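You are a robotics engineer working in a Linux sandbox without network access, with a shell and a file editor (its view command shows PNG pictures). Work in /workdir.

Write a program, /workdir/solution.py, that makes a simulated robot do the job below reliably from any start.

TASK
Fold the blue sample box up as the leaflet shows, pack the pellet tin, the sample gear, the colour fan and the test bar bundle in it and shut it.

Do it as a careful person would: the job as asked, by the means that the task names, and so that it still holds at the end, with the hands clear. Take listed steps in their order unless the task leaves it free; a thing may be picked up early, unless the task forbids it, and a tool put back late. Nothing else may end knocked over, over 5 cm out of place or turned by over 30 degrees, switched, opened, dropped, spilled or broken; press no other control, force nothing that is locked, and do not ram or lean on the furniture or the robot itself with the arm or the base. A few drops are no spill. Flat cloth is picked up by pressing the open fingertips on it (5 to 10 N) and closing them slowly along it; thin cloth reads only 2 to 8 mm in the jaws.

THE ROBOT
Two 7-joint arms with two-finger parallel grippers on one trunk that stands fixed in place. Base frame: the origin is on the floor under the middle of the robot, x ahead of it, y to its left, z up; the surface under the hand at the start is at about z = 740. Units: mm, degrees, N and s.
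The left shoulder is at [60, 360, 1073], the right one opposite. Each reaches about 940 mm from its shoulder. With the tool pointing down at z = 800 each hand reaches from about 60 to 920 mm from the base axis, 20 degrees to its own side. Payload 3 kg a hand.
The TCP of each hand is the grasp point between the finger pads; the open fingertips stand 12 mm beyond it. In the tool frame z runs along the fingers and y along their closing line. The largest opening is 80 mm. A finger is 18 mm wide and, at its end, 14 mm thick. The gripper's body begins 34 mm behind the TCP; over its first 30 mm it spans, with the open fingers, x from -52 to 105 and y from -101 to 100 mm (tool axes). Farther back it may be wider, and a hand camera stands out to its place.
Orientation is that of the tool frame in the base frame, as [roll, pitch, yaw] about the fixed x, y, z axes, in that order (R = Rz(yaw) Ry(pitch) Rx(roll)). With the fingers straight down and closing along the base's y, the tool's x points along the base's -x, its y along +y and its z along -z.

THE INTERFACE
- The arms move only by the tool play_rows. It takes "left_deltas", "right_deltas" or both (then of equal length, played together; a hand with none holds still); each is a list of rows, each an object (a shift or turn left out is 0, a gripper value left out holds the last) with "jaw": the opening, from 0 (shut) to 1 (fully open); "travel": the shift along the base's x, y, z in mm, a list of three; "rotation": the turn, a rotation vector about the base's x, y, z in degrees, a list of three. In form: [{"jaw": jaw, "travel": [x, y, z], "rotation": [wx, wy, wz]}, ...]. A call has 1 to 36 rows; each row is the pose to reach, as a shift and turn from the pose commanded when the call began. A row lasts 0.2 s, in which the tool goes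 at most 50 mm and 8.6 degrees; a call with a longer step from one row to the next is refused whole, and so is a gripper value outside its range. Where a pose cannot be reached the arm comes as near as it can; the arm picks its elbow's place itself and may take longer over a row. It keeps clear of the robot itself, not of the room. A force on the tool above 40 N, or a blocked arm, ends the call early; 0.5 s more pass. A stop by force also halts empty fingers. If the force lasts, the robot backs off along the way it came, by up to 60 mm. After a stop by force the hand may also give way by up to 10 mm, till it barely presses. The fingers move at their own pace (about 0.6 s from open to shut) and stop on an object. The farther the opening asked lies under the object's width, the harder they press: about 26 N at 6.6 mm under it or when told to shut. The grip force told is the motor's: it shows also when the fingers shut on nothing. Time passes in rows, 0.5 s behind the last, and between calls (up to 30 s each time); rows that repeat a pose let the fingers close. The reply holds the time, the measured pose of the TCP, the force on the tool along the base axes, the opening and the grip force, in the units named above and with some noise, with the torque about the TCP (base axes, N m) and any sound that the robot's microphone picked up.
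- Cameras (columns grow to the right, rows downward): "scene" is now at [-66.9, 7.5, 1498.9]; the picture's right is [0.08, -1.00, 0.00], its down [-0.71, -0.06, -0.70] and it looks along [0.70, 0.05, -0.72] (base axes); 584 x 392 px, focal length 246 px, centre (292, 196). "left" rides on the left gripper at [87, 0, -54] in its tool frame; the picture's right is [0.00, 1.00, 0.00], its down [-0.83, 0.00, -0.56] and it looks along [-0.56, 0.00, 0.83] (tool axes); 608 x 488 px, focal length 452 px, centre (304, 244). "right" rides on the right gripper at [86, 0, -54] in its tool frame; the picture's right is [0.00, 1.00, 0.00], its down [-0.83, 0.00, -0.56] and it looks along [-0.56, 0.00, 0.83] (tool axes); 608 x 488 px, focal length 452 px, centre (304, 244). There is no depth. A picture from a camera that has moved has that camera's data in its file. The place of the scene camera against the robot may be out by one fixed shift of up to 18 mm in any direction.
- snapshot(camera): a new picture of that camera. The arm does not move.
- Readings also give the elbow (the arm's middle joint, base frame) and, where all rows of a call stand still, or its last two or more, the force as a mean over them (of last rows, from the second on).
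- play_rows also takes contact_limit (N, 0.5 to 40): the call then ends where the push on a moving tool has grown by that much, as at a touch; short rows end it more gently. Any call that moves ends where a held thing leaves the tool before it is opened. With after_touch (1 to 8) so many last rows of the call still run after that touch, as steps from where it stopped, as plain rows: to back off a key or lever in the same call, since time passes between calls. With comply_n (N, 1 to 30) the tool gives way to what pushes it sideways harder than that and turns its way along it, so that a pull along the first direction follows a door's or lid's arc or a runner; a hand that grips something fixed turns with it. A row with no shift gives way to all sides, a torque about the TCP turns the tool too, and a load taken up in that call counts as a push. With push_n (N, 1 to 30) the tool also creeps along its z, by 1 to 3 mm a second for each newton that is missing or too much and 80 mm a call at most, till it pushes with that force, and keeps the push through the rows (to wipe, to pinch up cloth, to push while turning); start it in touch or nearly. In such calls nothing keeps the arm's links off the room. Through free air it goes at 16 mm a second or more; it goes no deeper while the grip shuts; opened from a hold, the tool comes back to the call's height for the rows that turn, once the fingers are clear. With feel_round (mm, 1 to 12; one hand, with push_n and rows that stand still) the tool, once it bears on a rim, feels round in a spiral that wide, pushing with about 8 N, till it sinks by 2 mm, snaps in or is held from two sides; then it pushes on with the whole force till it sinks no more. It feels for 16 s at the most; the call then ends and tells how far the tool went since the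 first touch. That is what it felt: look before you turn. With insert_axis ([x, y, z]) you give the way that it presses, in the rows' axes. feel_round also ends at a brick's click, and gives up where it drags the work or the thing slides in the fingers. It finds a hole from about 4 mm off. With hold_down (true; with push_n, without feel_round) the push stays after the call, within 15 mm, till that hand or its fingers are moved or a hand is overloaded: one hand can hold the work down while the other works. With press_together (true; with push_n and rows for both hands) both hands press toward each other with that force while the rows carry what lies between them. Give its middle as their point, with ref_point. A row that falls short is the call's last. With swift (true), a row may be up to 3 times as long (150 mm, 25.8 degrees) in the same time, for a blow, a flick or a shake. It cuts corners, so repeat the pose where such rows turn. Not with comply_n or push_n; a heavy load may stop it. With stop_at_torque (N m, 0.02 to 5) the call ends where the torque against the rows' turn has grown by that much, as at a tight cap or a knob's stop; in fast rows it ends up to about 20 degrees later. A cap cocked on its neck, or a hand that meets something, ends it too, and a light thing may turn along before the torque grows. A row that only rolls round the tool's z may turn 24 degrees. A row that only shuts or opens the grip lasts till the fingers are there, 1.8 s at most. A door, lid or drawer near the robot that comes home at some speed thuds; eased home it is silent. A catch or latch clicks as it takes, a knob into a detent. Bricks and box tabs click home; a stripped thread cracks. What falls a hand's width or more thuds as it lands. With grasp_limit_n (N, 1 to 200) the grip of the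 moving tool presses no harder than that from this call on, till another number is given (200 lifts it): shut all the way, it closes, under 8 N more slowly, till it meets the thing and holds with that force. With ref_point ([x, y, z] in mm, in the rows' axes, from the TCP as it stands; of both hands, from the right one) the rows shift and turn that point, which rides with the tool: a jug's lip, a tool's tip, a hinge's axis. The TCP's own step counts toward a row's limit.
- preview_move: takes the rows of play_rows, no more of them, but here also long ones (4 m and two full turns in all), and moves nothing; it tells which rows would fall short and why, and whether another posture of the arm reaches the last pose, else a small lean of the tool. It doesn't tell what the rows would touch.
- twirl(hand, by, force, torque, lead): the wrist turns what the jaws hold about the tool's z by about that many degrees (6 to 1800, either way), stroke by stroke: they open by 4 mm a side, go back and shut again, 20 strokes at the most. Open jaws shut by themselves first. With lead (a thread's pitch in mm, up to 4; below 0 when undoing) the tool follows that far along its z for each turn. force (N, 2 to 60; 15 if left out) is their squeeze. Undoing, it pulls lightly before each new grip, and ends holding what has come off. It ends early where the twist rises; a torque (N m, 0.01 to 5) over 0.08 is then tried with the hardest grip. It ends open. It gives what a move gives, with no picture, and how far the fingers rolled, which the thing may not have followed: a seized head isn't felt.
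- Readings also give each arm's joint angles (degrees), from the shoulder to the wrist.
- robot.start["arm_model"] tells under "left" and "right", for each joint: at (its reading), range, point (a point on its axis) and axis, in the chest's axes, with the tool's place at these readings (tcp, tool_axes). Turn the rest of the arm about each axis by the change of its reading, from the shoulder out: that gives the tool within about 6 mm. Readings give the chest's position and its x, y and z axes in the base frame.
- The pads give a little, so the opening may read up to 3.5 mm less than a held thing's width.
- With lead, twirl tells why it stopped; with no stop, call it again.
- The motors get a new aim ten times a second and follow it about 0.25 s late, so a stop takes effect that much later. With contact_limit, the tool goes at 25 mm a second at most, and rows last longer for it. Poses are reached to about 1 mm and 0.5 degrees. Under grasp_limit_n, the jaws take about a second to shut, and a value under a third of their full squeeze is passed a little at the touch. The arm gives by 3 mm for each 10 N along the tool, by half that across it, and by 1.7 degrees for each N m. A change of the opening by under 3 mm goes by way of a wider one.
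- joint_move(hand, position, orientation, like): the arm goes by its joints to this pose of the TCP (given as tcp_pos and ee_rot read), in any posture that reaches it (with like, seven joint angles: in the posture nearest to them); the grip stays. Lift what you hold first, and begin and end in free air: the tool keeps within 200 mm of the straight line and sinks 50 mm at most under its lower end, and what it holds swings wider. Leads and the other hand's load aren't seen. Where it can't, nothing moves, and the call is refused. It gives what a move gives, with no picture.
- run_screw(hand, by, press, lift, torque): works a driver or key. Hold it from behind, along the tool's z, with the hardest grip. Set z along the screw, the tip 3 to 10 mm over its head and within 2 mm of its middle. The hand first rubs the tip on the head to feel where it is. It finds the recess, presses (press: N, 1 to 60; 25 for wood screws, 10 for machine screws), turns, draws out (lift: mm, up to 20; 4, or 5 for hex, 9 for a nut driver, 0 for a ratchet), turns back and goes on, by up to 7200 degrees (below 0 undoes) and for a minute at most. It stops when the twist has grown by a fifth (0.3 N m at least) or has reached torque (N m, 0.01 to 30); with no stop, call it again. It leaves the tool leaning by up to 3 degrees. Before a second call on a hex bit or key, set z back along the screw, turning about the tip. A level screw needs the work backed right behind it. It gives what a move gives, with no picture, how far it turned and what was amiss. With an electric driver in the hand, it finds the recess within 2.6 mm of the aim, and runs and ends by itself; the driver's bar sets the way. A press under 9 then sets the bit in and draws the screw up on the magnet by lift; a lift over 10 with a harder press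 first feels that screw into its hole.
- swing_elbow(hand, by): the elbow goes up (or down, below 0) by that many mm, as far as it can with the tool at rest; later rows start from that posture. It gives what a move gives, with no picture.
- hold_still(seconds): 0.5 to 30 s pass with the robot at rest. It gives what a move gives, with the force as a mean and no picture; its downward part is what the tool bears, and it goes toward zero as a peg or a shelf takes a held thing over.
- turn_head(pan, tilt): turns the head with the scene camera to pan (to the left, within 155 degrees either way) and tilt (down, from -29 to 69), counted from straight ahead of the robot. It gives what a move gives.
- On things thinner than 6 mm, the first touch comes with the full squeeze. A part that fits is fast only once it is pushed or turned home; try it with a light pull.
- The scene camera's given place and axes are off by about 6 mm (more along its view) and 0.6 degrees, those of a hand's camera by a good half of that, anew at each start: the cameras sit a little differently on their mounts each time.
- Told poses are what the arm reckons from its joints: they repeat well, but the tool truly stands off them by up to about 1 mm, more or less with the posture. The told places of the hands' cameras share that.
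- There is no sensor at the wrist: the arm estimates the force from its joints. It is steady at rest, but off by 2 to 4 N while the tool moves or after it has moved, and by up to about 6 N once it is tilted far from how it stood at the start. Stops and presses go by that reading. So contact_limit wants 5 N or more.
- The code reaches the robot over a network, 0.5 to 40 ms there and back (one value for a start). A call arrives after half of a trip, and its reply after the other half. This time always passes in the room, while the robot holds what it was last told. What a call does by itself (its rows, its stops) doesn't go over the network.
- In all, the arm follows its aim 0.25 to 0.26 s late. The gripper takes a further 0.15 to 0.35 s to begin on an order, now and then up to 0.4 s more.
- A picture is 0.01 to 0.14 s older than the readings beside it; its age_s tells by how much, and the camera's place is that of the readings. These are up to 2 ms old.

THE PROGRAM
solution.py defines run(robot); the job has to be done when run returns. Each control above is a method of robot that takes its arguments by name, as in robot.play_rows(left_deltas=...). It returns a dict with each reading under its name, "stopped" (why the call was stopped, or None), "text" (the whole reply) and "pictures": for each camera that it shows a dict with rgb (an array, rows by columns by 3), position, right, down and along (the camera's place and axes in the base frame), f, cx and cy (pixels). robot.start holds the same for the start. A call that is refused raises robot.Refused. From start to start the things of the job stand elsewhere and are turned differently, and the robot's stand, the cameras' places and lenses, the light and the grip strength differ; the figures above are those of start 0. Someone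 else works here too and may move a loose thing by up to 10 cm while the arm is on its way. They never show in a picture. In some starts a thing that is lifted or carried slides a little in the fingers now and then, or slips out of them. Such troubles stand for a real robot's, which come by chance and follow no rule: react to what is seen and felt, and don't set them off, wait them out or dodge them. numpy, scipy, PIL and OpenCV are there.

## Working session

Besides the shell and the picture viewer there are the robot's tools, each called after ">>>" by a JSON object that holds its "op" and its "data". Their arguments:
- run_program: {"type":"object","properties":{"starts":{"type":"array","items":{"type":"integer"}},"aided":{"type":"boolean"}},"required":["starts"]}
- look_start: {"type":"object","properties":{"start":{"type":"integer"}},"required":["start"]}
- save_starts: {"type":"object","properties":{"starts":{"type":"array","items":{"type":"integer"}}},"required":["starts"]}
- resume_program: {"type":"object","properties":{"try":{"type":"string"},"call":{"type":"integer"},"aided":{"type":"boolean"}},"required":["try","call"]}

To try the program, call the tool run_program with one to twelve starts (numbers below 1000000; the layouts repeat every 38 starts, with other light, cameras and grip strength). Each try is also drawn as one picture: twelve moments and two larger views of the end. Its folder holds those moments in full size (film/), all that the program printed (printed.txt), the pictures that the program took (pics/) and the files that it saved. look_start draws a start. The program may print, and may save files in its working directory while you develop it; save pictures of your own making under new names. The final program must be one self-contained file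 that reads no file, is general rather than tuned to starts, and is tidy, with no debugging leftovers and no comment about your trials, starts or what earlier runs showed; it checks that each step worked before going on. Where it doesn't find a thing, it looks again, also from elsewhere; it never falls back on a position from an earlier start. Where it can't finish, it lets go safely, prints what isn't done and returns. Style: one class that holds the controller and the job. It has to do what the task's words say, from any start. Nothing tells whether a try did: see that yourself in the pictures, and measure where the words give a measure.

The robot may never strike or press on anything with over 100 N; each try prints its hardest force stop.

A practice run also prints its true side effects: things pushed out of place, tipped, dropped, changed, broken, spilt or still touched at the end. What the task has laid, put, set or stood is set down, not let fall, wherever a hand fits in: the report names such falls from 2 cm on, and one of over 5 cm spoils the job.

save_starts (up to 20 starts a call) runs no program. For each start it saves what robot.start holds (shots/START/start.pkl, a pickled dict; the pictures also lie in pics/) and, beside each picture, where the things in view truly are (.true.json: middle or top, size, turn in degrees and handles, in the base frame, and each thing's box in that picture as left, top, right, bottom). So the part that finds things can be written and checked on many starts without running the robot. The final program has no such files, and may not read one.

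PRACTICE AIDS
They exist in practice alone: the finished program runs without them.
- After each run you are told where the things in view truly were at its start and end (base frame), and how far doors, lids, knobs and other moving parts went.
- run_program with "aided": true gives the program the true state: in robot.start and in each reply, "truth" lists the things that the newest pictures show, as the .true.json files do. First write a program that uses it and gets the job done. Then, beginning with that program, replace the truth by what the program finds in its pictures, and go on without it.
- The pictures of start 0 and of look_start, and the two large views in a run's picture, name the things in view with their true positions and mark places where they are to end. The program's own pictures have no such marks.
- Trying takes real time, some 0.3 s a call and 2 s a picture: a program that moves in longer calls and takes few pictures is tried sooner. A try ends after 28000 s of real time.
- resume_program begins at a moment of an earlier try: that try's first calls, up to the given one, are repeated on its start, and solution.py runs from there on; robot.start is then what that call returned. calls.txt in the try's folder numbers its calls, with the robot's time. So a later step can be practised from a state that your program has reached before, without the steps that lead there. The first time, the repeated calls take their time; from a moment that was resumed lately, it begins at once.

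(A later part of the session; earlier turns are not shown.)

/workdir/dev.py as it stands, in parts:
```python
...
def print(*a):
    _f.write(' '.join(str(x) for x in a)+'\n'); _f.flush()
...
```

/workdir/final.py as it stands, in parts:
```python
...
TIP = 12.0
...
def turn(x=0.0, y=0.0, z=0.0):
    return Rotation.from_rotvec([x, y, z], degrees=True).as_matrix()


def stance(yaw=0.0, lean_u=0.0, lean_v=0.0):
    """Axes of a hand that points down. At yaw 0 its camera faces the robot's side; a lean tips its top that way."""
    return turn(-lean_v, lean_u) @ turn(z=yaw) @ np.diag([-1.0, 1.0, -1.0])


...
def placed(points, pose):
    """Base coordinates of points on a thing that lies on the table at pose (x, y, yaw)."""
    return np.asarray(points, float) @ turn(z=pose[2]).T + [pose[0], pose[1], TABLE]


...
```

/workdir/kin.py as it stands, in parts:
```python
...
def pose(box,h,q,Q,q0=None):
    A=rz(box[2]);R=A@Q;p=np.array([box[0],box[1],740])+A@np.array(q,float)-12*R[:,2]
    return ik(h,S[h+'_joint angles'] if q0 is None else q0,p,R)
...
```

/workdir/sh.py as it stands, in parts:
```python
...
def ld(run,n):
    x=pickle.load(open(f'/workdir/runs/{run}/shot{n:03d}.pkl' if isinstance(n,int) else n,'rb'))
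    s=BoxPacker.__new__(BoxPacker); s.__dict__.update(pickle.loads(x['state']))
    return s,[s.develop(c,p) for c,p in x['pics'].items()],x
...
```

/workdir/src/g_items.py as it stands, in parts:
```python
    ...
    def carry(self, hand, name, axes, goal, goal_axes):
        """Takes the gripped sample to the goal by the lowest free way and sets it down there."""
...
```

```bash
cd /workdir && cat src/d_vision.py src/e_room.py src/f_look.py
```

```text
    # Seeing the box

    def develop(self, camera, picture):
        """A picture with its colours balanced on the grey table, and with the blue card marked."""
        rgb = cv2.GaussianBlur(picture["rgb"].astype(np.float32), (0, 0), 0.6) + 1
        grey = rgb[(rgb.min(2) > 0.68 * rgb.max(2)) & (rgb.min(2) > 70) & (rgb.max(2) < 250)]
        if len(grey) > 0.1 * rgb[..., 0].size:
            self.white[camera] = np.median(grey / grey.mean(1, keepdims=True), axis=0)
        rgb /= self.white[camera]
        red, green, blue = cv2.split(cv2.GaussianBlur(rgb, (0, 0), 0.7))
        card = np.clip(((blue - red) / (blue + red + 12) - 0.08) / 0.14, 0, 1)
        card *= np.clip(((green - red) / (np.abs(blue - red) + 1) - 0.15) / 0.1, 0, 1)
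        axes = np.array([picture["right"], picture["down"], picture["along"]]).T
        return dict(picture, camera=camera, rgb=rgb, card=card, axes=axes, pale=rgb[..., 0] - 0.5 * rgb[..., 2])

    def project(self, view, points):
        mount = self.mounts[view["camera"]]
        seen = ((points - view["position"]) @ view["axes"] - mount[:3]) @ turn(*mount[3:])
        return seen[..., :2] / np.maximum(seen[..., 2:], 20) * view["f"] + [view["cx"] - 0.5, view["cy"] - 0.5]

    def silhouette(self, view, faces):
        mask = np.zeros(view["card"].shape, np.uint8)
        for corners in faces.values():
            pixels = self.project(view, placed(corners, self.pose)).reshape(-1, 2)
            cv2.fillConvexPoly(mask, cv2.convexHull(np.int32(16 * pixels)), 1, cv2.LINE_8, 4)
        return mask

    def rim(self, view, reach):
        """Pairs points on the box's expected outline with the nearest card edge in the picture.

        Gives for each its weights on the corners, its normal and the edge's offset, and the share found.
        """
        faces = shape(self.angles)
        corners = placed(np.concatenate([f.reshape(-1, 3) for f in faces.values()]), self.pose)
        pixels, unit = self.project(view, corners), np.eye(len(corners))
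        weights, normals, first = [], [], 0
        for count in (f.shape[1] for f in faces.values()):
            middle = pixels[first:first + count].mean(0)
            for ends in first + np.c_[np.arange(count), np.roll(np.arange(count), -1)]:
                run = pixels[ends[1]] - pixels[ends[0]]
                length = np.linalg.norm(run) + 1e-6
                normal = np.array([run[1], -run[0]]) / length
                normal *= np.sign(normal @ (pixels[ends[0]] - middle))
                ends = ends + count * ((pixels[ends + count] - pixels[ends]).sum(0) @ normal > 0)
                parts = np.linspace(0, 1, 2 + min(int(length / 7), 24))[1:-1, None]
                weights.append((1 - parts) * unit[ends[0]] + parts * unit[ends[1]])
                normals.append(np.tile(normal, (len(parts), 1)))
            first += 2 * count
        weights, normals = np.concatenate(weights), np.concatenate(normals)
        points, steps = weights @ pixels, np.arange(-reach - 3, reach + 3.1, 0.25)
        lines = points[:, None] + steps[:, None] * normals[:, None]
        free = ~sample(self.silhouette(view, faces), lines[:, steps > 1.6]).any(1)
        free &= ((lines > 1) & (lines < np.array(view["card"].shape[::-1]) - 2)).all((1, 2))
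        if view["camera"] in HANDS:
            free &= (points[:, 1] < 0.74 * len(view["card"])) | (np.abs(points[:, 0] - view["cx"]) < 0.27 * view["f"])
        pale, card = sample(view["pale"], lines), sample(view["card"], lines)
        rise = cv2.GaussianBlur(pale[:, 16:-8] - pale[:, 8:-16], (9, 1), 2)
        rise *= (np.maximum(card[:, :-24], card[:, 6:-18]) > 0.3) & (card[:, 24:] < 0.3) & (pale[:, 24:] > 24)
        best = rise.argmax(1)
        found = free & (rise.max(1) > 12) & (best > 0) & (best < rise.shape[1] - 1)
        offsets = (points * normals).sum(1) + steps[12 + best]
        return weights[found], normals[found], offsets[found], (found.sum() + 5) / (free.sum() + 8)

    def fit(self, views, creases=(), calibrate=False, reaches=(16, 8, 4, 3)):
        """Refines the box's pose, these crease angles and, if asked, the cameras' mounts on the card's outline."""
        cameras = CAMERAS if calibrate else ()
        doubt = np.ravel([np.repeat([6.0, 0.5] if camera == "scene" else [2.5, 0.3], 3) for camera in cameras])
        expected = np.array([self.angles[name] for name in creases])

        def misfit(values, rims):
            self.pose, angles, mounts = np.split(values, [3, 3 + len(creases)])
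            self.angles.update(zip(creases, angles))
            self.mounts.update(zip(cameras, mounts.reshape(-1, 6)))
            corners = placed(np.concatenate([f.reshape(-1, 3) for f in shape(self.angles).values()]), self.pose)
            off = np.concatenate([(weights @ self.project(view, corners) * normals).sum(1) - offsets
                                  for view, (weights, normals, offsets, _) in zip(views, rims)])
            return np.r_[np.sign(off) * np.sqrt(np.log1p((off / slack) ** 2)), (angles - expected) / 8, mounts / doubt]

        for reach in reaches:
            slack = reach / 4
            rims = [self.rim(view, reach / 2 if view["camera"] == "scene" else reach) for view in views]
            start = np.concatenate([self.pose, [self.angles[n] for n in creases], *[self.mounts[c] for c in cameras]])
            misfit(least_squares(misfit, start, args=(rims,), method="lm", ftol=1e-4).x, rims)
        return min(self.rim(view, 2.5)[3] for view in views if view["camera"] != "scene")

    def scan(self, views, creases, choices):
        """Of these choices for the creases' angles, takes the one that covers the blue in the pictures best."""
        def cover(choice):
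            faces = shape({**self.angles, **dict(zip(creases, np.atleast_1d(choice)))})
            return sum((view["card"][self.silhouette(view, faces) > 0] - 0.5).sum() for view in views)

        now = [self.angles[name] for name in creases]
        best = max(choices, key=lambda choice: cover(choice) - np.abs(np.subtract(choice, now)).max())
        self.angles.update(zip(creases, np.atleast_1d(best)))

    def search(self, views, points, weights, pose, span, swing):
        """The pose within span and swing at which points of positive weight fall on blue and the others don't."""
        step = span / 16
        while step > 1:
            steps = np.arange(-span, span + 0.1, step)
            shifts, best = np.array(list(product(steps, steps, [0]))), []
            for yaw in pose[2] + np.arange(-swing, swing + 0.1, step / 4):
                spots = placed(points, (*pose[:2], yaw)) + shifts[:, None]
                scores = sum(sample(view["card"], self.project(view, spots)) @ weights for view in views)
                best.append((scores.max(), *(pose[:2] + shifts[scores.argmax(), :2]), yaw))
            pose, span, swing, step = np.array(max(best)[1:]), step, step / 4, step / 3
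        return pose

    def search_box(self, view, span, swing):
        points = np.array(list(product(range(-180, 181, 18), range(-230, 390, 18), [3])))
        inside = sample(self.silhouette(view, shape(self.angles)), self.project(view, placed([points], self.pose)))
        self.pose = self.search([view], points, inside[0] - 0.4, self.pose, span, swing)

    def find_leaflet(self, views):
        """Finds the leaflet by its four dark drawings."""
        across, up = np.array(list(product(range(-200, 201, 12), range(18, 250, 12)))).T
        drawn = np.any([np.hypot((across - a) / wide, (up - b) / high) < 1 for a, b, wide, high in DRAWINGS], axis=0)
        points = np.c_[up * sin(SLOPE), across, up * cos(SLOPE)]
        pose = self.search(views[-1:], points, drawn - 0.2, np.array([self.table[0, 0] + 450, 50, 0]), 300, 25)
        self.leaflet = self.search(views, points, drawn - 0.4, pose, 20, 0.5)
        return sample(views[-1]["card"], self.project(views[-1], placed([points[drawn]], self.leaflet))).mean() > 0.45

    def find_table(self, view):
        """Finds the light table top's bounds at its dark rim."""
        def edge(start, direction):
            way = np.arange(0, 1100, 3.0)[:, None] * direction + start
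            band = way[:, None] + np.arange(-90, 91, 10)[:, None] * np.cross(direction, UP)
            red = np.median(sample(view["rgb"][..., 0], self.project(view, band)), axis=1)
            dark = np.argmax(red[15:] < 0.6 * red[:-15])
            return way[15 + dark]

        front = edge(np.array([self.pose[0] + 100, self.pose[1] - 300, TABLE]), np.array([-1, 0, 0]))[0]
        right, left = (edge(np.array([front + 150, self.pose[1] + away, TABLE]), np.array([0, np.sign(away), 0]))[1]
                       for away in (-240, 340))
        self.table = np.array([[front, right], [front + 700, left]])

    def detect(self, view, name, middle, span):
        """The pose of a sample that lies on the table within span of middle, or None."""
        length, width, level = ITEMS[name]
        level += 3 * (np.abs(within([*middle[:2], TABLE], self.pose)) < 85).all()
        step = 1.0 if span < 200 else 2.0
        steps = np.arange(-span, span, step)
        ground = np.stack(np.meshgrid(middle[0] + steps, middle[1] + steps, [TABLE + level]), -1)[:, :, 0]
        leaflet = cv2.convexHull(np.int32(self.project(view, placed(LEAFLET, self.leaflet))))
        top = sample(cv2.fillConvexPoly(view["rgb"].copy(), leaflet, 0), self.project(view, ground))
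        top *= ((ground[..., :2] > self.table[0] - 25) & (ground[..., :2] < self.table[1] + 25)).all(2)[..., None]

        def disc(outer, inner=0.0):
            radius = step * np.hypot(*np.mgrid[-int(outer / step):int(outer / step) + 1,
                                               -int(outer / step):int(outer / step) + 1])
            return np.uint8((radius <= outer) & (radius >= inner))

        if name == "sample gear":
            light = cv2.GaussianBlur(top.min(2), (0, 0), 1.5 / step)
            ring, brightest = cv2.erode(light, disc(17, 9), borderValue=0), cv2.dilate(top.max(2), disc(17, 9))
            hole = (ring - light) / (ring + 20) * (ring > 0.55 * brightest)
            return np.array([*ground.reshape(-1, 3)[hole.argmax(), :2], 0]) if hole.max() > 0.15 else None
        red, green, blue = cv2.split(cv2.GaussianBlur(top, (0, 0), 1.2 / step) + 5)
        warm, yellowish = green < 0.85 * red - 12, green - blue > 0.16 * (red - blue)
        mask = {"colour fan": (red < 0.92 * green - 10) & (blue < 0.95 * green - 6),
                "test bar bundle": warm & yellowish, "pellet tin": warm & ~yellowish}[name]
        mask = cv2.morphologyEx(np.uint8(mask), cv2.MORPH_OPEN, disc(3))
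        peak = ground.reshape(-1, 3)[cv2.GaussianBlur(np.float32(mask), (0, 0), 0.4 * length / step).argmax()]
        spots = ground[mask > 0]
        spots = np.float32(spots - peak)[np.linalg.norm(spots - peak, axis=1) < 0.7 * length, :2]
        if len(spots) * step ** 2 < 0.25 * length * width:
            return None
        hull = cv2.convexHull(np.ascontiguousarray(spots))
        (x, y), (long, wide), yaw = cv2.minAreaRect(hull)
        if not 0.8 < max(long, wide) / length < 1.3 or cv2.contourArea(hull) < 0.68 * long * wide:
            return None
        return np.array([peak[0] + x, peak[1] + y, yaw + 90 * (wide > long)])

    # Looking

    def shoot(self, *cameras):
        return [self.develop(camera, self.robot.snapshot(camera=camera)["pictures"][camera]) for camera in cameras]

    def note_items(self, views):
        """Updates the places of the samples that these pictures show; gives their names."""
        seen = set()
        for name in ITEMS:
            around = (self.items[name], 150) if name in self.items else (self.table.mean(0), 700)
            found = [pose for view in views if (pose := self.detect(view, name, *around)) is not None]
            if name in self.items:
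                found.sort(key=lambda pose: np.linalg.norm((pose - around[0])[:2]))
            if found:
                self.items[name] = found[0]
                seen.add(name)
        return seen

    def survey(self):
        """Finds the table, the leaflet, the blank and the samples, and calibrates the cameras on the blank."""
        for pan, tilt in ((5, 48), (20, 45), (-15, 45)):
            self.stand_by(*HANDS)
            self.reading = self.robot.turn_head(pan=pan, tilt=tilt)
            views = self.shoot(*CAMERAS)
            self.mounts = {camera: np.zeros(6) for camera in CAMERAS}
            self.pose = np.array([600 * cos(pan), 600 * sin(pan), 0])
            self.search_box(views[-1], 280, 50)
            if self.fit(views, calibrate=True) < 0.5:
                continue
            self.home()
            if self.fit(views + self.shoot(*HANDS), calibrate=True, reaches=(24, 12, 6, 3, 3)) < 0.5:
                continue
            self.find_table(views[-1])
            if self.find_leaflet(views):
                break
        else:
            raise RuntimeError("the blank and the leaflet weren't found")
        foot = placed(LEAFLET, self.leaflet)[:, 0].min()
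        self.workplace = np.array([max(min(555, foot - 250), self.table[0, 0] + 115), 10, 3])
        for name in set(ITEMS) - self.note_items(views):
            self.seek(name)

    def seek(self, name):
        """Looks for a sample over the whole table, from one place after another."""
        self.items.pop(name, None)
        self.stand_by(*HANDS)
        for x, y, z in ((390, 360, 478), (330, 220, 380), (330, 520, 380), (620, 480, 380), (620, 220, 380)):
            self.move({hand: [(within([x, y * SIDE[hand], TABLE + z], self.pose),)] for hand in HANDS}, dwell=1)
            if name in self.note_items(self.shoot(*CAMERAS)):
                return self.stand_by(*HANDS)
        raise RuntimeError(f"the {name} wasn't found")

    def guess(self, views, creases):
        """Searches the whole range of these creases' angles."""
        for name in creases:
            if name == "front wall":
                self.scan(views, ROLLED, [LOCKED, *product(range(0, 73, 6), range(0, 101, 10), [0])])
            elif name == "lid":
                self.scan(views, ("back wall", "lid"), product(range(0, 91, 10), range(0, 96, 6)))
            else:
                self.scan(views, (name,), range(-30 * name.endswith("ear"), 112, 3))

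    def look(self, *changed):
        """Measures the box's pose and creases from above, searching widely for the creases just worked on."""
        self.home()
        for again in (False, True):
            views = self.shoot(*CAMERAS)
            if again:
                self.search_box(views[-1], 150, 35)
            self.guess(views, changed)
            before = self.pose
            self.fit(views, reaches=(24, 12, 6))
            if np.abs(self.pose - before).max() > 4:
                self.guess(views, changed)
            creases = [name for name, angle in self.angles.items()
                       if name in changed or (angle > 3 and name not in ROLLED[1:] and not name.endswith("ear"))]
            if self.fit(views, creases, reaches=(10, 5, 3)) > 0.5 - 0.1 * again:
                self.note_items(views)
                return
        raise RuntimeError("the box doesn't look as expected")
```

```bash
cd /workdir && cat src/h_fold.py; cat dev.py; cat sh.py; cat sum.sh; cat b.sh
```

```text
    # Folding

    def staged(self):
        return (np.abs(self.pose - self.workplace) < [12, 20, 3]).all() or max(self.angles.values()) > 15

    def stage(self):
        """Pushes the blank to the workplace, with a fingertip of each hand in a corner of its outline."""
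        front, back = within(placed([(0, -160, 0), (0, 310, 0)], self.workplace), self.pose)[:, 0]
        slide = 0.6 * abs(within(placed((0, 0, 0), self.workplace), self.pose)[1])
        sides = {"right": 1 if front + 0.45 * back < slide / 2 else -1}
        sides["left"] = 1 if back + 0.45 * front + sides["right"] * slide < 0 else -1
        corners = {"left": np.array([97.5 * sides["left"], 311, 0]), "right": np.array([99 * sides["right"], -158, 0])}
        axes = {hand: min((stance(0, -lean) for lean in (0, 8, 16, 24)), key=partial(self.overreach, hand, corners[hand]))
                for hand in HANDS}
        self.hop({hand: (corners[hand] * [0.5, 0.85, 0] + 11 * UP, axes[hand], 0) for hand in HANDS})
        for hand in HANDS:
            corners[hand][2] = self.feel_table(hand, 3) + 1.2
        beside = {hand: corners[hand] + [4 * sides[hand], 4 * SIDE[hand], 0] for hand in HANDS}
        self.move({hand: [(self.tip(hand) + 6 * UP,), (beside[hand] + 8 * UP,)] for hand in HANDS}, speed=80)
        self.move({hand: [(beside[hand],), (corners[hand],)] for hand in HANDS}, speed=15)
        self.move({hand: [(within(placed(corners[hand], pose), self.pose), turn(z=pose[2] - self.pose[2]) @ axes[hand])
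                          for pose in np.linspace(self.pose, self.workplace, 6)] for hand in HANDS}, speed=45)
        self.pose = self.workplace.copy()

    def fold(self, hand, name, yaw, along, aside, angle, seconds, holder):
        """Prises a flat panel up by its edge, bends it over to this angle and keeps it there to set the crease."""
        _, out, crease, outline = PANELS[name]
        out, width = np.array([*out, 0.0]), outline[-1][0]
        hinge, table = crease * out + [0, along, 0], 0.0

        def at(inset, bent, lean, lift=0.0, push=0.0):
            axes, radius = stance(yaw, *lean * out[:2]), width - inset
            z = radius * sin(bent) + lift + np.interp(bent, [0, 90, 180], [table + 0.4, 1.5, 3])
            heave = min(bent / 4, 4) * (push > 0)
            force = UP * (heave * cos(bent) - push * sin(bent)) - out * (push * cos(bent) + heave * sin(bent))
            touch = hinge + out * (radius * cos(bent) + sin(bent)) + UP * z
            return touch - foremost(axes, -out) + self.give(hand, force), axes, 0

        flat = self.angles[name] < 6
        self.hold(*holder, other=at(11 if flat else -6, 0, 0, 7))
        if flat:
            table = self.feel_table(hand, 3)
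            self.go(hand, at(11, 0, 0, 6), at(-6, 0, -1.5, 5), speed=50)
            self.go(hand, at(-4, 0, -1.5, 0.4), speed=12)
            hinge -= out * self.feel_edge(hand, at(0, 0, -1.5, 0.4), -out)
            self.go(hand, at(1, 0, -1.5, 0, 16), speed=12)
            self.go(hand, *[at(1.5, bent, -1.5, 0, 16) for bent in (8, 16, 22, 30)], speed=30)
        clear = at(-5, 25 * flat, 0, 3)
        hinge[1] += aside
        self.go(hand, clear, at(-5, 0, 0, 3), speed=60)
        self.go(hand, at(-2, 0, 0, 2), at(1, 0, 0, 2, 12), at(2, 10, 6, 1, 11), at(4.5, 20, 12, 0, 6), speed=18)
        sweep = [bent for bent in (32, 45, 60, 75, 90, 105, 120, 132, 144, 156) if bent < angle - 3] + [angle]
        self.go(hand, *[at(np.interp(bent, [20, 45, 70], [6.5, 8.5, 9.5]), bent, min(25, 12 + bent / 7, 180 - bent))
                        for bent in sweep], speed=35)
        self.wait(seconds)
        rest = 0.55 * angle - 15
        self.go(hand, *[at(9, bent, 22) for bent in np.linspace(angle - 20, rest, 5)], at(9, rest, 22, 40), speed=80)
        self.angles[name] = rest + 15

    def fold_near_side(self):
        self.fold("right", "near side", 0, -10, -32, 162, 15, ("left", (38, 10, 3), stance(0, 25), 80, (-7, 0, -27)))

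    def fold_far_side(self):
        self.fold("left", "far side", 0, 8, 34, 162, 15, ("right", (-40, -15, 3), stance(0, -20), 80, (7, 0, -27)))

    def fold_near_wing(self):
        self.fold("right", "near wing", 0, 232, -27, 164, 9, ("left", (50, 250, 3), stance(0, 27), 80, (-7, 0, -27)))

    def fold_far_wing(self):
        self.fold("left", "far wing", 0, 218, 32, 166, 9, ("right", (-45, 195, 3), stance(0, -20), 80, (7, 0, -27)))

    def fold_flap(self):
        """Leaves the flap short of a right angle, so that it springs against the front wall and holds the lid."""
        self.fold("left", "flap", -90, 0, 0, 104, 8, ("right", (0, 188, 3), stance(90), 80, (0, 7, -25)))

    def fold_ears(self, end):
        """Bends the front (-1) or back (1) ears far inward, so that they come to rest square to the sides."""
        hand, axes = "left" if end > 0 else "right", stance(0, 0, 6 * end)

        def at(side, bent, lift=0.0):
            along, push = np.array([[-side * sin(bent), end * cos(bent), 0], [-side * cos(bent), -end * sin(bent), 0]])
            touch = [side * 94, end * 83.3, 33 + lift] + 45 * along - 1.5 * push
            return touch - foremost(axes, push) * [1, 1, 0], axes, 0

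        holder = ("right", (0, -172, 3), stance(90, 0, -12)) if end > 0 else ("left", (0, 215, 3), stance())
        self.hold(*holder, 80, (0, 0, -16), other=at(end, -50, 50))
        for side in (end, -end):
            self.hop({hand: at(side, -50)})
            self.go(hand, *[at(side, bent) for bent in np.linspace(-15, 157 + end, 11)], speed=70)
            self.wait(8)
            self.go(hand, *[at(side, bent) for bent in (120, 90, 60)], at(side, 60, 45), speed=120)
            self.angles[f"{'far' if side > 0 else 'near'} {'back' if end > 0 else 'front'} ear"] = 92

    def locked(self):
        return self.angles["front wall"] >= ENOUGH["front wall"] and self.clicks > 0

    def outer(self, v, z, lean=0.0, gap=0.0):
        """A waypoint that puts the outside of the leading finger this far behind the front wall's crease."""
        axes = stance(0, 0, -lean)
        return np.array([50, self.crease + v, z]) - axes[:, 1] * (14 + gap / 2), axes, gap

    def hold_floor(self, other):
        self.hold("left", (-20, 46, 3), stance(-15, 12, 26), 0, (0, -2, -20), other)

    def rolled(self):
        return sum(self.angles[name] for name in ROLLED)

    def raise_front(self):
        """Prises the front wall up by its edge, then presses on that edge to bend the crease along its top."""
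        outer = self.outer
        self.hold_floor(outer(-116, 7))
        table = self.feel_table("right", 0) + 0.3
        self.go("right", outer(-116, table + 0.6), speed=12, dwell=1)
        if self.rolled() < 10:
            self.crease += self.feel_edge("right", outer(-108.5, table + 0.3), np.array([0, 1, 0]))
        self.go("right", outer(-104.5, table), speed=12)
        self.go("right", *[outer((bent / 25 - 104.5) * cos(bent), (104.5 - bent / 25) * sin(bent) + table, 0.6 * bent)
                           for bent in (4, 8, 15, 22, 30, 40, 50)], speed=50)
        curl = [(-35, 88, 38), (-18, 86, 43), (4, 81, 46), (18, 78, 36)]
        for lead in ([(-51, 86, 33)], [(-67, 98, 38), (-54, 82, 38)]):
            self.go("right", *starmap(outer, lead + curl), speed=40, dwell=5)
            self.go("right", *starmap(outer, [(5, 98, 36), (-50, 110, 36), (-85, 110, 36)]), speed=120)

    def lock_front(self):
        """Rolls the inner wall over the ears, pinches it flat and pushes its tabs home with the palm."""
        def inner(v, z, lean, gap, tilt=0.0):
            axes = stance(0, tilt, -lean)
            return np.array([50, self.crease + v, z]) + axes[:, 1] * gap / 2, axes, gap

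        outer = self.outer
        self.hold_floor(outer(-105, 60, 36))
        self.go("right", outer(-85, 45, 36), speed=120)
        self.go("right", *starmap(outer, [(-58, 49, 35, 0), (-38, 60, 35, 20), (-18, 65, 35, 44), (-2, 66, 33, 48),
                                          (10, 65, 32, 48), (26, 65, 34, 39)]), speed=30)
        self.go("right", *starmap(inner, [(-1.5, 38, 30, 42), (-1.5, 38, 20, 44), (-1.5, 37, 12, 42), (-2, 34, 3, 38),
                                          (-2, 22, 0, 36, 3), (-2.5, 14, -2, 30, 3), (-2.5, 14, -2, 26, 3)]),
                speed=12, dwell=1)
        self.go("left", (self.tip("left") + 3.5 * UP,), speed=25)
        for _ in range(5):
            self.go("right", *[(*inner(-2, 14 + lean / 5, lean, 9, 3)[:2], 0) for lean in (1, 4, 7)], dwell=2)
            self.go("right", *[(*inner(-1.5, z, 0, 9, 3)[:2], 0) for z in (14, 8)], speed=12, dwell=1)
            gap = self.reading["right_gripper_width"] + 4
            self.go("right", inner(-2.5, 14, -2, gap, 3), speed=25, dwell=2)
            if gap < 15:
                self.go("right", inner(-2.5, -3, 0, gap, 3), speed=12, dwell=2)
            if self.clicks:
                break
        self.go("right", inner(-8.6, 18, 0, 24, 5), speed=25, dwell=3)
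        self.go("right", inner(-8.6, 80, 0, 24, 5))
        self.angles.update(zip(ROLLED + ("far side", "near side"), LOCKED + (92, 92)))

    def raise_back(self):
        """Swings the lid up by its flap to set the back wall's crease, and lets it back for the packing."""
        def at(raised, gap, pull=0.0, depth=22.0):
            axes = stance(0, 0, 22 - 0.77 * raised)
            flap = np.array([35, 86.5 + (214.2 + pull) * cos(raised), 1.5 + (214.2 + pull) * sin(raised)])
            return flap - depth * axes[:, 2], axes, gap

        start = self.lid_elevation()
        self.hold("right", (-91.5, -15, 52), stance(0, -15), 80, (0, 0, -22), other=at(start, 44, 0, 60))
        self.go("left", at(start, 44), speed=60)
        self.go("left", at(start, 0), dwell=3)
        self.go("left", *[at(raised, 0, 2) for raised in np.linspace(start, 90, 13)[1:]], speed=80)
        self.go("left", at(94, 0, 1), speed=40)
        self.wait(10)
        self.go("left", *[at(raised, 0, 1) for raised in np.linspace(85, 40, 7)], speed=80)
        self.go("left", at(40, 40), dwell=3)
        self.go("left", at(40, 40, 0, 80))
        self.angles["back wall"] = 38

    # Shutting

    def lid_elevation(self):
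        """The angle of the lid's front edge over the table, seen from the foot of the back wall."""
        _, v, z = shape(self.angles)["lid"][:, 1].mean(0)
        return np.degrees(np.arctan2(z - 1.5, v - 86.5))

    def tip_lid(self):
        """Pushes the open lid over the top from behind and opens the fingers across its crease."""
        def under(radius, raised, lean):
            axes = stance(-90, 0, lean)
            return [0, 86.5 + radius * cos(raised), 2 + radius * sin(raised)] - foremost(axes, [0, -1, 0]), axes, 0

        def behind(shut, up, yaw, lean, gap=0.0):
            axes = stance(yaw, 0, lean)
            touch = [0, 86.5 - up * sin(shut) + 1.5 * cos(shut), 52.7 + up * cos(shut) + 1.5 * sin(shut)]
            return touch - foremost(axes, [0, -cos(shut), -sin(shut)], gap) * [0, 1, 1], axes, gap

        low = np.clip(self.lid_elevation() - 15, 18, 75)
        self.hold("right", (0, -85, 51), stance(90, 0, -35), 80, (0, 4, -18))
        self.go("left", under(310, max(low, 45), 30), under(290, low, 42))
        self.go("left", *[under(185, raised, 46) for raised in np.linspace(low, 88, 6)], behind(10, 115, -90, 50), speed=80)
        self.go("left", *[behind(20, 96, yaw, 52) for yaw in (-90, -60, -30, 0)], behind(20, 98, 0, 54, 80), speed=40)

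    def shut(self):
        """Closes the lid with the left fingers astride its crease while the right ones guide the flap in."""
        def astride(shut, v=90.0, lift=0.0):
            axes = stance(0, 0, 90 - shut + np.degrees(np.arcsin((12.7 * sin(shut) + 1.5) / 80)))
            return np.array([0, v, 40 + lift]) - 40 * axes[:, 1], axes, 80

        def before(v, z):
            axes = stance(90, 0, -35)
            return [0, v, z] - foremost(axes, [0, 1, 0]), axes, 80

        def on_flap(shut, bent, down=33.0):
            return before(88.5 - 163 * sin(shut) - down * sin(shut + bent) + 1.5 * cos(shut + bent),
                          52.7 + 163 * cos(shut) + down * cos(shut + bent) + 1.5 * sin(shut + bent))

        if self.angles["back wall"] + self.angles["lid"] < 115:
            self.tip_lid()
        else:
            self.go("left", astride(45, 190, 90), astride(45, 125, 20))
        self.go("left", astride(45, 92), speed=30)
        self.hop({"right": before(-150, 46)}, 70)
        self.go("left", *map(astride, (55, 64, 72)), speed=15)
        self.go("right", before(-84, 46), speed=25)
        self.go("right", before(-92, 46), before(-118, 50), before(-118, 85), on_flap(72, 40, 36), speed=40)
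        self.go("right", *[on_flap(72, bent) for bent in (57, 72, 87, 100)], speed=15)
        self.move({"left": [astride(79)], "right": [on_flap(76, 98, 30)]}, speed=15)
        self.go("left", astride(84), speed=15)
        self.go("right", ([0, -125, 75],), speed=60)
        for shut in (88, 91, 94):
            self.go("left", astride(shut), speed=15)
        self.wait(15)
        self.go("left", astride(94, 93, 6), astride(94, 98, 20), astride(94, 104, 50), speed=20)
        self.angles.update({"back wall": 88, "lid": 93, "flap": 86})
        self.wait(5)



import time, traceback, pickle, glob, builtins
np.set_printoptions(precision=1,suppress=True,linewidth=200)
_f=open('log.txt','w')
def print(*a):
    _f.write(' '.join(str(x) for x in a)+'\n'); _f.flush()
SH={'left side':'NS','right side':'FS','left front ear':'NFE','right front ear':'FFE','left back ear':'NBE','right back ear':'FBE','front wall':'FW','wall top':'WT','inner wall':'IW','back wall':'BW','lid':'LID','lid flap':'FL','left lid wing':'NW','right lid wing':'FWi'}
MY={k:k.replace('left','near').replace('right','far').replace('lid ','') for k in SH}
PIV={'left side':(-91.5,0),'right side':(91.5,0),'front wall':(0,-86.5),'back wall':(0,86.5)}
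def f1(v): return ','.join(f'{x:.1f}' for x in v)
def f0(v): return ','.join(f'{x:.0f}' for x in v)
HB=np.array([(-9,9,-62,62,0,46)]+BODY,float)
HP=np.concatenate([np.stack(np.meshgrid(*[np.linspace(b[2*i],b[2*i+1],int((b[2*i+1]-b[2*i])/20)+2) for i in range(3)]),-1).reshape(-1,3) for b in HB])
def handgap(a,b):
    if np.linalg.norm(a[0]-b[0])>350: return 99
    W=a[0]+(HP*[1,1,-1]+[0,0,12])@a[1].T
    P=((W-b[0])@b[1]-[0,0,12])*[1,1,-1]
    return np.linalg.norm(np.maximum(np.maximum(HB[None,:,0::2]-P[:,None],P[:,None]-HB[None,:,1::2]),0),axis=2).min()
class Spy:
    def __init__(s,robot,d): s.r=robot; s.d=d; s.start=robot.start; s.Refused=robot.Refused; s.n=0
    def __getattr__(s,name):
        def call(**k):
            r=getattr(s.r,name)(**k); s.n+=1; d=s.d
            if 'truth' in r:
                d._now={t['name'].replace('blue sample box ',''):t for t in r['truth']}; d._K.update(d._now)
            if name=='snapshot': d._pics[k['camera']]=r['pictures'][k['camera']]
            if name=='joint_move': print('   joint_move',k['hand'],d.reading[k['hand']+'_joint angles'],r[k['hand']+'_joint angles'])
            for l in r['text'].split('\n'):
                if not l.startswith(('t:','left_','right_','chest','head','left joints','right joints','stops so')) and name!='snapshot': print('  >',s.n,l[:170])
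            return r
        return call
class Dev(BoxPacker):
    def __init__(s,robot):
        s._K={};s._now={};s._pics={};s._old={};s._kept=[];s._nl=0
        super().__init__(Spy(robot,s))
    def play(s,rows,**k):
        n=max([len(r) for r in rows.values()]+[0])
        g=[handgap(*[rows[h][i] if h in rows else s.aim[h] for h in HANDS]) for i in range(n-1,-1,-3)]
        if g and min(g)<8: print('  !!handgap',round(min(g)))
        return super().play(rows,**k)
    def tpose(s):
        T=s._now
        if 'blue sample box' not in T: return None
        b=T['blue sample box']; A=[(0,0)];B=[b['centre'][:2]]
        for k,p in PIV.items():
            if k in T: A.append(p);B.append(T[k]['pivot'][:2])
        a=np.radians(b['yaw']);ev=np.array([-np.sin(a),np.cos(a)])
        for k in('lid','lid flap','inner wall','wall top'):
            if k in T:
                for w in('pivot','centre'): B.append(T[k][w][:2]);A.append((0,(np.array(B[-1])-B[0])@ev))
        if len(A)<3: return np.r_[B[0],b['yaw']]
        A=np.array(A,float);B=np.array(B);a0=A-A.mean(0);b0=B-B.mean(0)
        yaw=np.degrees(np.arctan2((a0[:,0]*b0[:,1]-a0[:,1]*b0[:,0]).sum(),(a0*b0).sum()))
        return np.r_[B.mean(0)-turn(z=yaw)[:2,:2]@A.mean(0),yaw]
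    def off(s):
        p=s.tpose()
        if p is None: return ''
        t=s._now['blue sample box']['tilt']
        return 'box '+f1([*within([*p[:2],0],s.pose)[:2],p[2]-s.pose[2]])+(f' tilt{t}' if t>1 else '')
    def move(s,ways,*a,**k):
        if not ways: return
        try: return super().move(ways,*a,**k)
        finally:
            ch=[]
            for n,v in SH.items():
                if n in s._now and abs(s._now[n]['now']-s._old.get(n,0))>1.5: s._old[n]=s._now[n]['now']; ch.append(f"{v}={s._old[n]:.0f}")
            print(f"    {s.robot.n} {s.reading['t']:.0f}s",*[f"{h[0]}[{f1(s.tip(h))}]F[{f0(s.reading[h+'_force']@turn(z=s.pose[2]))}]g{s.reading[h+'_gripper_width']:.0f}" for h in ways],s.off(),*ch)
    def wait(s,t):
        super().wait(t); print('    held',f0(s.reading['left_force']),f0(s.reading['right_force']),*[f"{v}={s._now[n]['now']:.0f}" for n,v in SH.items() if n in s._now and abs(s._now[n]['now'])>2])
    def feel_table(s,*a):
        r=super().feel_table(*a); print('  table',round(r,1)); return r
    def feel_edge(s,*a):
        r=super().feel_edge(*a); print('  edge',round(r,1),s.off()); return r
    def state(s): return pickle.dumps({k:v for k,v in s.__dict__.items() if k not in('robot','reading') and k[0]!='_'})
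    def shoot(s,*cams):
        s._pics={}; st=s.state(); r=super().shoot(*cams)
        pickle.dump(dict(pics=s._pics,truth=dict(s._K),tpose=s.tpose(),state=st,changed=s.__dict__.get('_changed'),by=traceback.extract_stack()[-2].name),open(f'shot{s.robot.n:03d}.pkl','wb')); return r
    def look(s,*changed):
        s._changed=changed; t=time.process_time()
        try: return super().look(*changed)
        finally:
            print(f"LOOK {s.robot.n} {s.reading['t']:.0f}s",*changed,f1(s.pose),s.off(),f'q{s._q:.2f}',*[f"{v}={s.angles[MY[n]]:.0f}"+(f"/{s._K[n]['now']:.0f}" if n in s._K else '') for n,v in SH.items() if abs(s.angles[MY[n]])>1.5 or abs(s._K.get(n,{}).get('now',0))>1.5])
            s._kept.append((s.robot.n,s.reading['t'],np.r_[s.reading['left_tcp_pos'],s.reading['right_tcp_pos']],s.state())); pickle.dump(s._kept,open('state2.pkl','wb'))
    def fit(s,*a,**k):
        s._q=super().fit(*a,**k); return s._q
    def survey(s):
        if s.reading['t']>1:
            P=np.r_[s.reading['left_tcp_pos'],s.reading['right_tcp_pos']]
            for f in sorted(glob.glob('/workdir/runs/*/state2.pkl'))[::-1]:
                for n,t,p,st in pickle.load(open(f,'rb'))[::-1]:
                    if abs(t-s.reading['t'])<1.5 and np.abs(p-P).max()<1.0:
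                        s.__dict__.update(pickle.loads(st)); s.robot.n=n-3; print('state from',f,t); return s.look()
            raise RuntimeError('no state')
        super().survey(); print('SURVEY',f1(s.pose),s.off(),f'q{s._q:.2f}','table',f0(s.table.ravel()),'leaflet',f0(s.leaflet),'work',f0(s.workplace),*[n[-4:]+f'({f0(p)})' for n,p in s.items.items()],*[f1(m) for m in s.mounts.values()])
    def item(s,tag,n): print(tag,s.robot.n,n,f0(s.spot(n)[:2]) if n in s.items else None,'true',f0(within(s._K[n]['centre'],s.pose)) if n in s._K else '')
    def pick(s,n):
        r=super().pick(n); s.item(f"PICK {r[0]} g{s.reading[r[0]+'_gripper_width']:.1f} lean{np.degrees(np.arccos(min(1,-r[1][2,2]))):.0f}",n); return r
    def carry(s,h,n,*a):
        try: return super().carry(h,n,*a)
        finally: s.item('PUT',n)
def run(robot):
    try: Dev(robot).work()
    except Exception: print(traceback.format_exc()[-900:])
# offline access to shots: s,V,x=ld('061_start12',15); show([...])
import pickle,sys,glob,importlib,final,numpy as np,cv2
from final import *
np.set_printoptions(precision=1,suppress=True,linewidth=200)
def ld(run,n):
    x=pickle.load(open(f'/workdir/runs/{run}/shot{n:03d}.pkl' if isinstance(n,int) else n,'rb'))
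    s=BoxPacker.__new__(BoxPacker); s.__dict__.update(pickle.loads(x['state']))
    return s,[s.develop(c,p) for c,p in x['pics'].items()],x
def show(ims,cols=3,w=456,out='pics/m.png'):
    ims=[cv2.resize(np.uint8(np.clip(i,0,255)),(w,int(w*.8)),interpolation=cv2.INTER_AREA) for i in ims]
    ims+=[ims[0]*0]*(-len(ims)%cols)
    cv2.imwrite('/workdir/'+out,np.vstack([np.hstack(ims[i:i+cols]) for i in range(0,len(ims),cols)])[...,::-1])
if __name__=='__main__':
    I=[]
    for a in sys.argv[1:]:
        if 'start' in a: run=a
        else: I+=[p['rgb'] for p in ld(run,int(a))[2]['pics'].values()]
    show(I)
# ./sum.sh 062 : troubles + last look + final truth
for d in /workdir/runs/$1*; do echo "== ${d##*/}"; grep -v '^    ' $d/log.txt | grep -vE "^LOOK|^SURVEY|^  table|^  edge|joint_move|^PICK|^PUT|handgap|click, click|^  > .*stopped in row" | cut -c1-${2:-130} | uniq | head -14; grep LOOK $d/log.txt | awk '{for(i=1;i<=NF;i++) if($i~/^q[01]/) q=substr($i,4); printf "%s:%s%s/%s ",$2,substr($4,1,1),substr($5,1,1),q} END{print ""}' | sed 's/:[0-9]b*/:/g'; grep LOOK $d/log.txt | tail -1 | sed 's/.*q[01]...//'; done; date
cd /workdir; cat src/*.py > final.py; cat final.py dev.py $1 > solution.py; python -m pyflakes final.py 2>/dev/null; python -c "import solution" && rm -f log.txt
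```

```bash
cd /workdir && awk '/^LOOK 2[5-9][0-9]/,/^LOOK 296/' runs/068_start39/log.txt | cut -c1-260 | head -60; grep -n "PICK\|PUT\|Interr" runs/068_start39/log.txt | cut -c1-200; ls runs/068_start39 | head -20; sed -n 300,312p runs/068_start39/calls.txt | cut -c1-300
```

```text
LOOK 260 563s flap 549.8,16.7,4.0 box 0.2,-0.7,0.0 q0.89 NS=94/90 FS=94/90 NFE=90/90 FFE=94/90 NBE=91/93 FBE=95/92 FW=87/89 WT=82/89 IW=97/90 FL=64/60 NW=100/96 FWi=100/96
    261 568s l[34.3,322.4,57.0]F[-0,1,3]g44 r[-91.7,-14.8,59.1]F[-1,1,-2]g80 box 0.3,-0.7,0.0
    262 570s r[-92.0,-14.7,52.3]F[-0,2,10]g80 box 0.0,-0.7,-0.1
    263 571s r[-92.6,-14.7,52.1]F[-0,3,22]g80 box -0.2,-0.7,-0.1
    264 572s l[35.5,308.4,21.7]F[-1,1,4]g44 box -0.2,-0.7,-0.1
    265 575s l[34.7,308.1,22.0]F[-3,-1,2]g2 box -0.2,-0.7,0.0 FL=67
    266 580s l[35.0,71.0,231.5]F[-3,4,-5]g3 box 0.9,-1.8,-0.5 LID=7 FL=45
    267 581s l[35.4,55.6,230.0]F[-3,4,-0]g3 box 1.2,-1.8,-0.5
    held -2,4,0 -0,4,22 NS=89 NFE=90 NBE=93 FW=89 WT=89 IW=90 LID=7 FL=45 NW=96 FWi=96
    269 595s l[34.8,246.8,161.8]F[-0,-4,-2]g2 box 0.4,-1.7,-0.2 tilt2 LID=0 FL=58
    270 596s l[35.0,247.3,161.2]F[-0,1,0]g40 box 1.2,-1.8,-0.4
    271 598s l[35.4,238.7,218.0]F[1,1,0]g40 box 1.4,-1.7,-0.6 BW=39
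    272 599s r[-92.0,-15.0,52.6]F[-0,3,-1]g80 box 1.8,-1.7,-0.7
    273 604s l[0.5,290.3,230.0]F[-0,1,2]g80 r[0.0,-149.8,229.6]F[-1,2,-2]g80 box 1.7,-1.9,-0.6
   joint_move left [12.6, -5.7, -6.1, 139.6, -0.7, 46.1, -78.8] [-11.0, -6.0, 17.5, 139.6, 2.6, 46.2, -81.2]
LOOK 277 605s back wall 551.2,16.2,3.4 box 0.4,-1.2,-0.0 q0.78 NS=93/89 FS=94/90 NFE=90/90 FFE=94/90 NBE=91/93 FBE=95/92 FW=86/89 WT=82/89 IW=97/90 BW=39/39 FL=61/59 NW=96/96 FWi=101/96
    278 610s l[-140.1,352.9,477.6]F[0,1,2]g80 box 0.5,-1.1,-0.2
    279 613s r[-45.1,-347.1,195.2]F[1,1,-3]g80 box 0.4,-1.2,-0.1
    281 616s r[-42.8,-344.3,69.3]F[-0,1,-2]g70 box 0.4,-1.2,-0.1
    283 618s r[-43.5,-344.5,28.4]F[-0,2,-2]g70 box 0.4,-1.2,-0.1
    285 619s r[-43.1,-344.8,24.8]F[0,0,-1]g70 box 0.4,-1.2,-0.1
    286 621s r[-43.2,-344.9,4.2]F[-0,1,-1]g70 box 0.4,-1.2,-0.1
    287 622s r[-43.2,-344.9,4.2]F[-0,1,-2]g46 box 0.4,-1.2,-0.1
PICK right g46.4 lean0 287 pellet tin -43,-344 true -44,-345,10
    288 630s r[-38.0,30.0,21.2]F[0,1,-2]g46 box 0.5,-1.1,-0.2
    289 630s r[-37.7,29.7,12.7]F[0,2,-2]g46 box 0.5,-1.1,-0.2
    290 632s r[-37.7,29.7,12.7]F[-0,1,-3]g58 box -3.3,-1.2,0.0
    291 633s r[-38.2,29.1,92.7]F[-0,1,-2]g58 box -3.3,-1.2,0.0
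PUT 292 pellet tin -40,30 true -41,28,12
    293 638s l[0.2,290.0,229.5]F[0,2,2]g80 r[-0.1,-150.1,230.0]F[1,2,-2]g80 box -3.3,-1.1,-0.0
LOOK 296 638s 547.8,15.4,3.4 box 0.2,-0.5,-0.1 q0.80 NS=93/89 FS=94/90 NFE=90/90 FFE=94/90 NBE=91/93 FBE=95/92 FW=86/89 WT=82/89 IW=97/90 BW=39/39 FL=59/59 NW=101/96 FWi=101/96
14:PICK right g46.0 lean0 22 sample gear 195,-180 true 196,-179,8
19:PUT 27 sample gear 232,-194 true 233,-194,8
27:PICK left g33.2 lean0 37 colour fan -174,340 true -174,340,8
29:PUT 38 colour fan -174,340 true -202,522,8
30:Interrupted: the colour fan slipped out of the fingers
39:PICK left g9.6 lean0 49 test bar bundle 94,452 true 93,454,8
44:PUT 54 test bar bundle 90,513 true 89,514,8
269:PICK right g46.4 lean0 287 pellet tin -43,-344 true -44,-345,10
274:PUT 292 pellet tin -40,30 true -41,28,12
284:PICK right g44.8 lean0 306 sample gear 214,-302 true 216,-301,8
289:PUT 311 sample gear -37,-27 true -37,-24,8
298:Interrupted: the sample gear wasn't where it had been seen
307:Interrupted: the sample gear wasn't where it had been seen
317:Interrupted: the sample gear wasn't where it had been seen
326:Interrupted: the sample gear wasn't where it had been seen
calls.txt
film
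film.png
log.txt
pics
printed.txt
shot005.pkl
shot010.pkl
shot013.pkl
shot015.pkl
shot017.pkl
shot019.pkl
shot027.pkl
shot030.pkl
shot032.pkl
shot034.pkl
shot042.pkl
shot044.pkl
shot046.pkl
shot054.pkl
300 648.4 s play_rows
301 648.5 s snapshot
302 650.3 s play_rows
303 650.4 s snapshot
304 651.4 s play_rows
305 652.8 s play_rows
306 654.3 s play_rows
307 661.5 s play_rows
308 662.4 s play_rows
309 663.8 s play_rows
310 665.1 s play_rows
311 665.1 s snapshot
312 669.8 s play_rows
```

```bash
cd /workdir && cat > t13.py <<'E'
from sh import *
s,V,x=ld('068_start39',303)
print(s.pose,s.items,s.angles)
hand='right'
tip=np.array([213.6,-302.1,4.7]); axes=turn(z=-s.pose[2])@s.aim[hand][1]
s.aim[hand]=(placed(tip,s.pose)-TIP*s.aim[hand][1][:,2],s.aim[hand][1])
def go(h,*w,**k):
    for p in w: print(np.array(p[0]), np.degrees(np.arctan2(*(-p[1][1::-1,0]))) if len(p)>1 else '')
    raise SystemExit
s.go=go
s.carry(hand,'sample gear',axes,np.array([-38,-27,13.]),stance(90))
E
python t13.py; python sh.py 068_start39 311 319 322 328; cat runs/068_start39/printed.txt | tail -20
```

```text
[547.8  15.4   3.4] {'pellet tin': array([509.5,  44.4,   2.5]), 'sample gear': array([ 780.1, -272.4,    0. ]), 'colour fan': array([469.5, 512.3, 173.1]), 'test bar bundle': array([757.8, 453.7, 116.6])} {'floor': 0.0, 'far side': np.float64(94.08247765074174), 'near side': np.float64(92.83827503808573), 'far front ear': np.float64(93.67152617802545), 'far back ear': np.float64(94.72756052478456), 'near front ear': np.float64(90.12782148899899), 'near back ear': np.float64(90.84985925250525), 'front wall': np.float64(86.1423960550622), 'wall top': np.int64(82), 'inner wall': np.int64(97), 'back wall': np.float64(38.89053866522295), 'lid': 0.0, 'far wing': np.float64(100.5252194182724), 'near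 wing': np.float64(101.12839116957413), 'flap': np.float64(58.59658926713327)}
[ 213.6 -302.1   22. ] 30.06190198848702
[ 202.2 -289.6   22. ] 35.51085506613519
[ 190.7 -277.1   22. ] 40.959800142553156
[ 179.3 -264.6   22. ] 46.408737009181856
[ 167.9 -252.1   22. ] 51.85766574471083
[ 156.4 -239.6   22. ] 57.30658671141656
[ 145.  -227.1   22. ] 62.75550054136015
[ 133.5 -214.6   22. ] 68.2044081129489
[ 122.1 -202.1   22. ] 73.65331051871347
[ 110.7 -189.6   22. ] 79.10220902546754
[  99.2 -177.1   22. ] 84.55110502829115
[  87.8 -164.5   22. ] 90.0
[  87.8 -164.5   22. ] 90.0
[  76.4 -152.    22. ] 90.0
[  64.9 -139.5   22. ] 90.0
[  53.5 -127.    66. ] 90.0
[  42.1 -114.5   66. ] 90.0
[  30.6 -102.    66. ] 90.0
[ 19.2 -89.5  66. ] 90.0
[  7.7 -77.   66. ] 90.0
[ -3.7 -64.5  66. ] 90.0
[-15.1 -52.   66. ] 90.0
[-26.6 -39.5  66. ] 90.0
[-38. -27.  48.] 90.0
[-38. -27.  21.] Traceback (most recent call last):
  File "/workdir/sh.py", line 17, in <module>
    else: I+=[p['rgb'] for p in ld(run,int(a))[2]['pics'].values()]
                                ~~^^^^^^^^^^^^
  File "/workdir/sh.py", line 6, in ld
    x=pickle.load(open(f'/workdir/runs/{run}/shot{n:03d}.pkl' if isinstance(n,int) else n,'rb'))
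                  ~~~~^^^^^^^^^^^^^^^^^^^^^^^^^^^^^^^^^^^^^^^^^^^^^^^^^^^^^^^^^^^^^^^^^^^^^^^^^
FileNotFoundError: [Errno 2] No such file or directory: '/workdir/runs/068_start39/shot328.pkl'
```

View /workdir/pics/m.png

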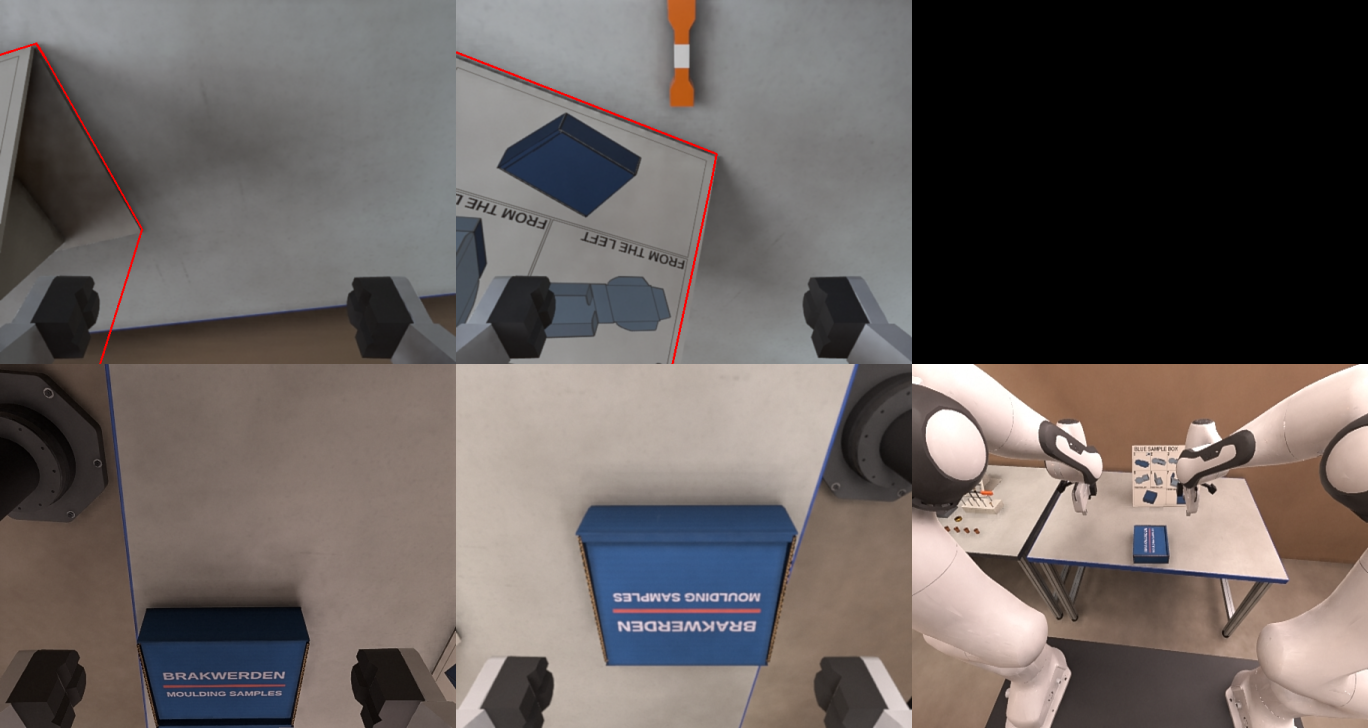

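```bash
cd /workdir && ls runs/068_start39/shot3[0-3]*; python sh.py 068_start39 311 322 327 319; cat runs/068_start39/printed.txt | tail -20
```

```text
runs/068_start39/shot301.pkl
runs/068_start39/shot303.pkl
runs/068_start39/shot311.pkl
runs/068_start39/shot316.pkl
runs/068_start39/shot319.pkl
runs/068_start39/shot322.pkl
runs/068_start39/shot327.pkl
runs/068_start39/shot333.pkl
runs/068_start39/shot336.pkl
runs/068_start39/shot339.pkl
```

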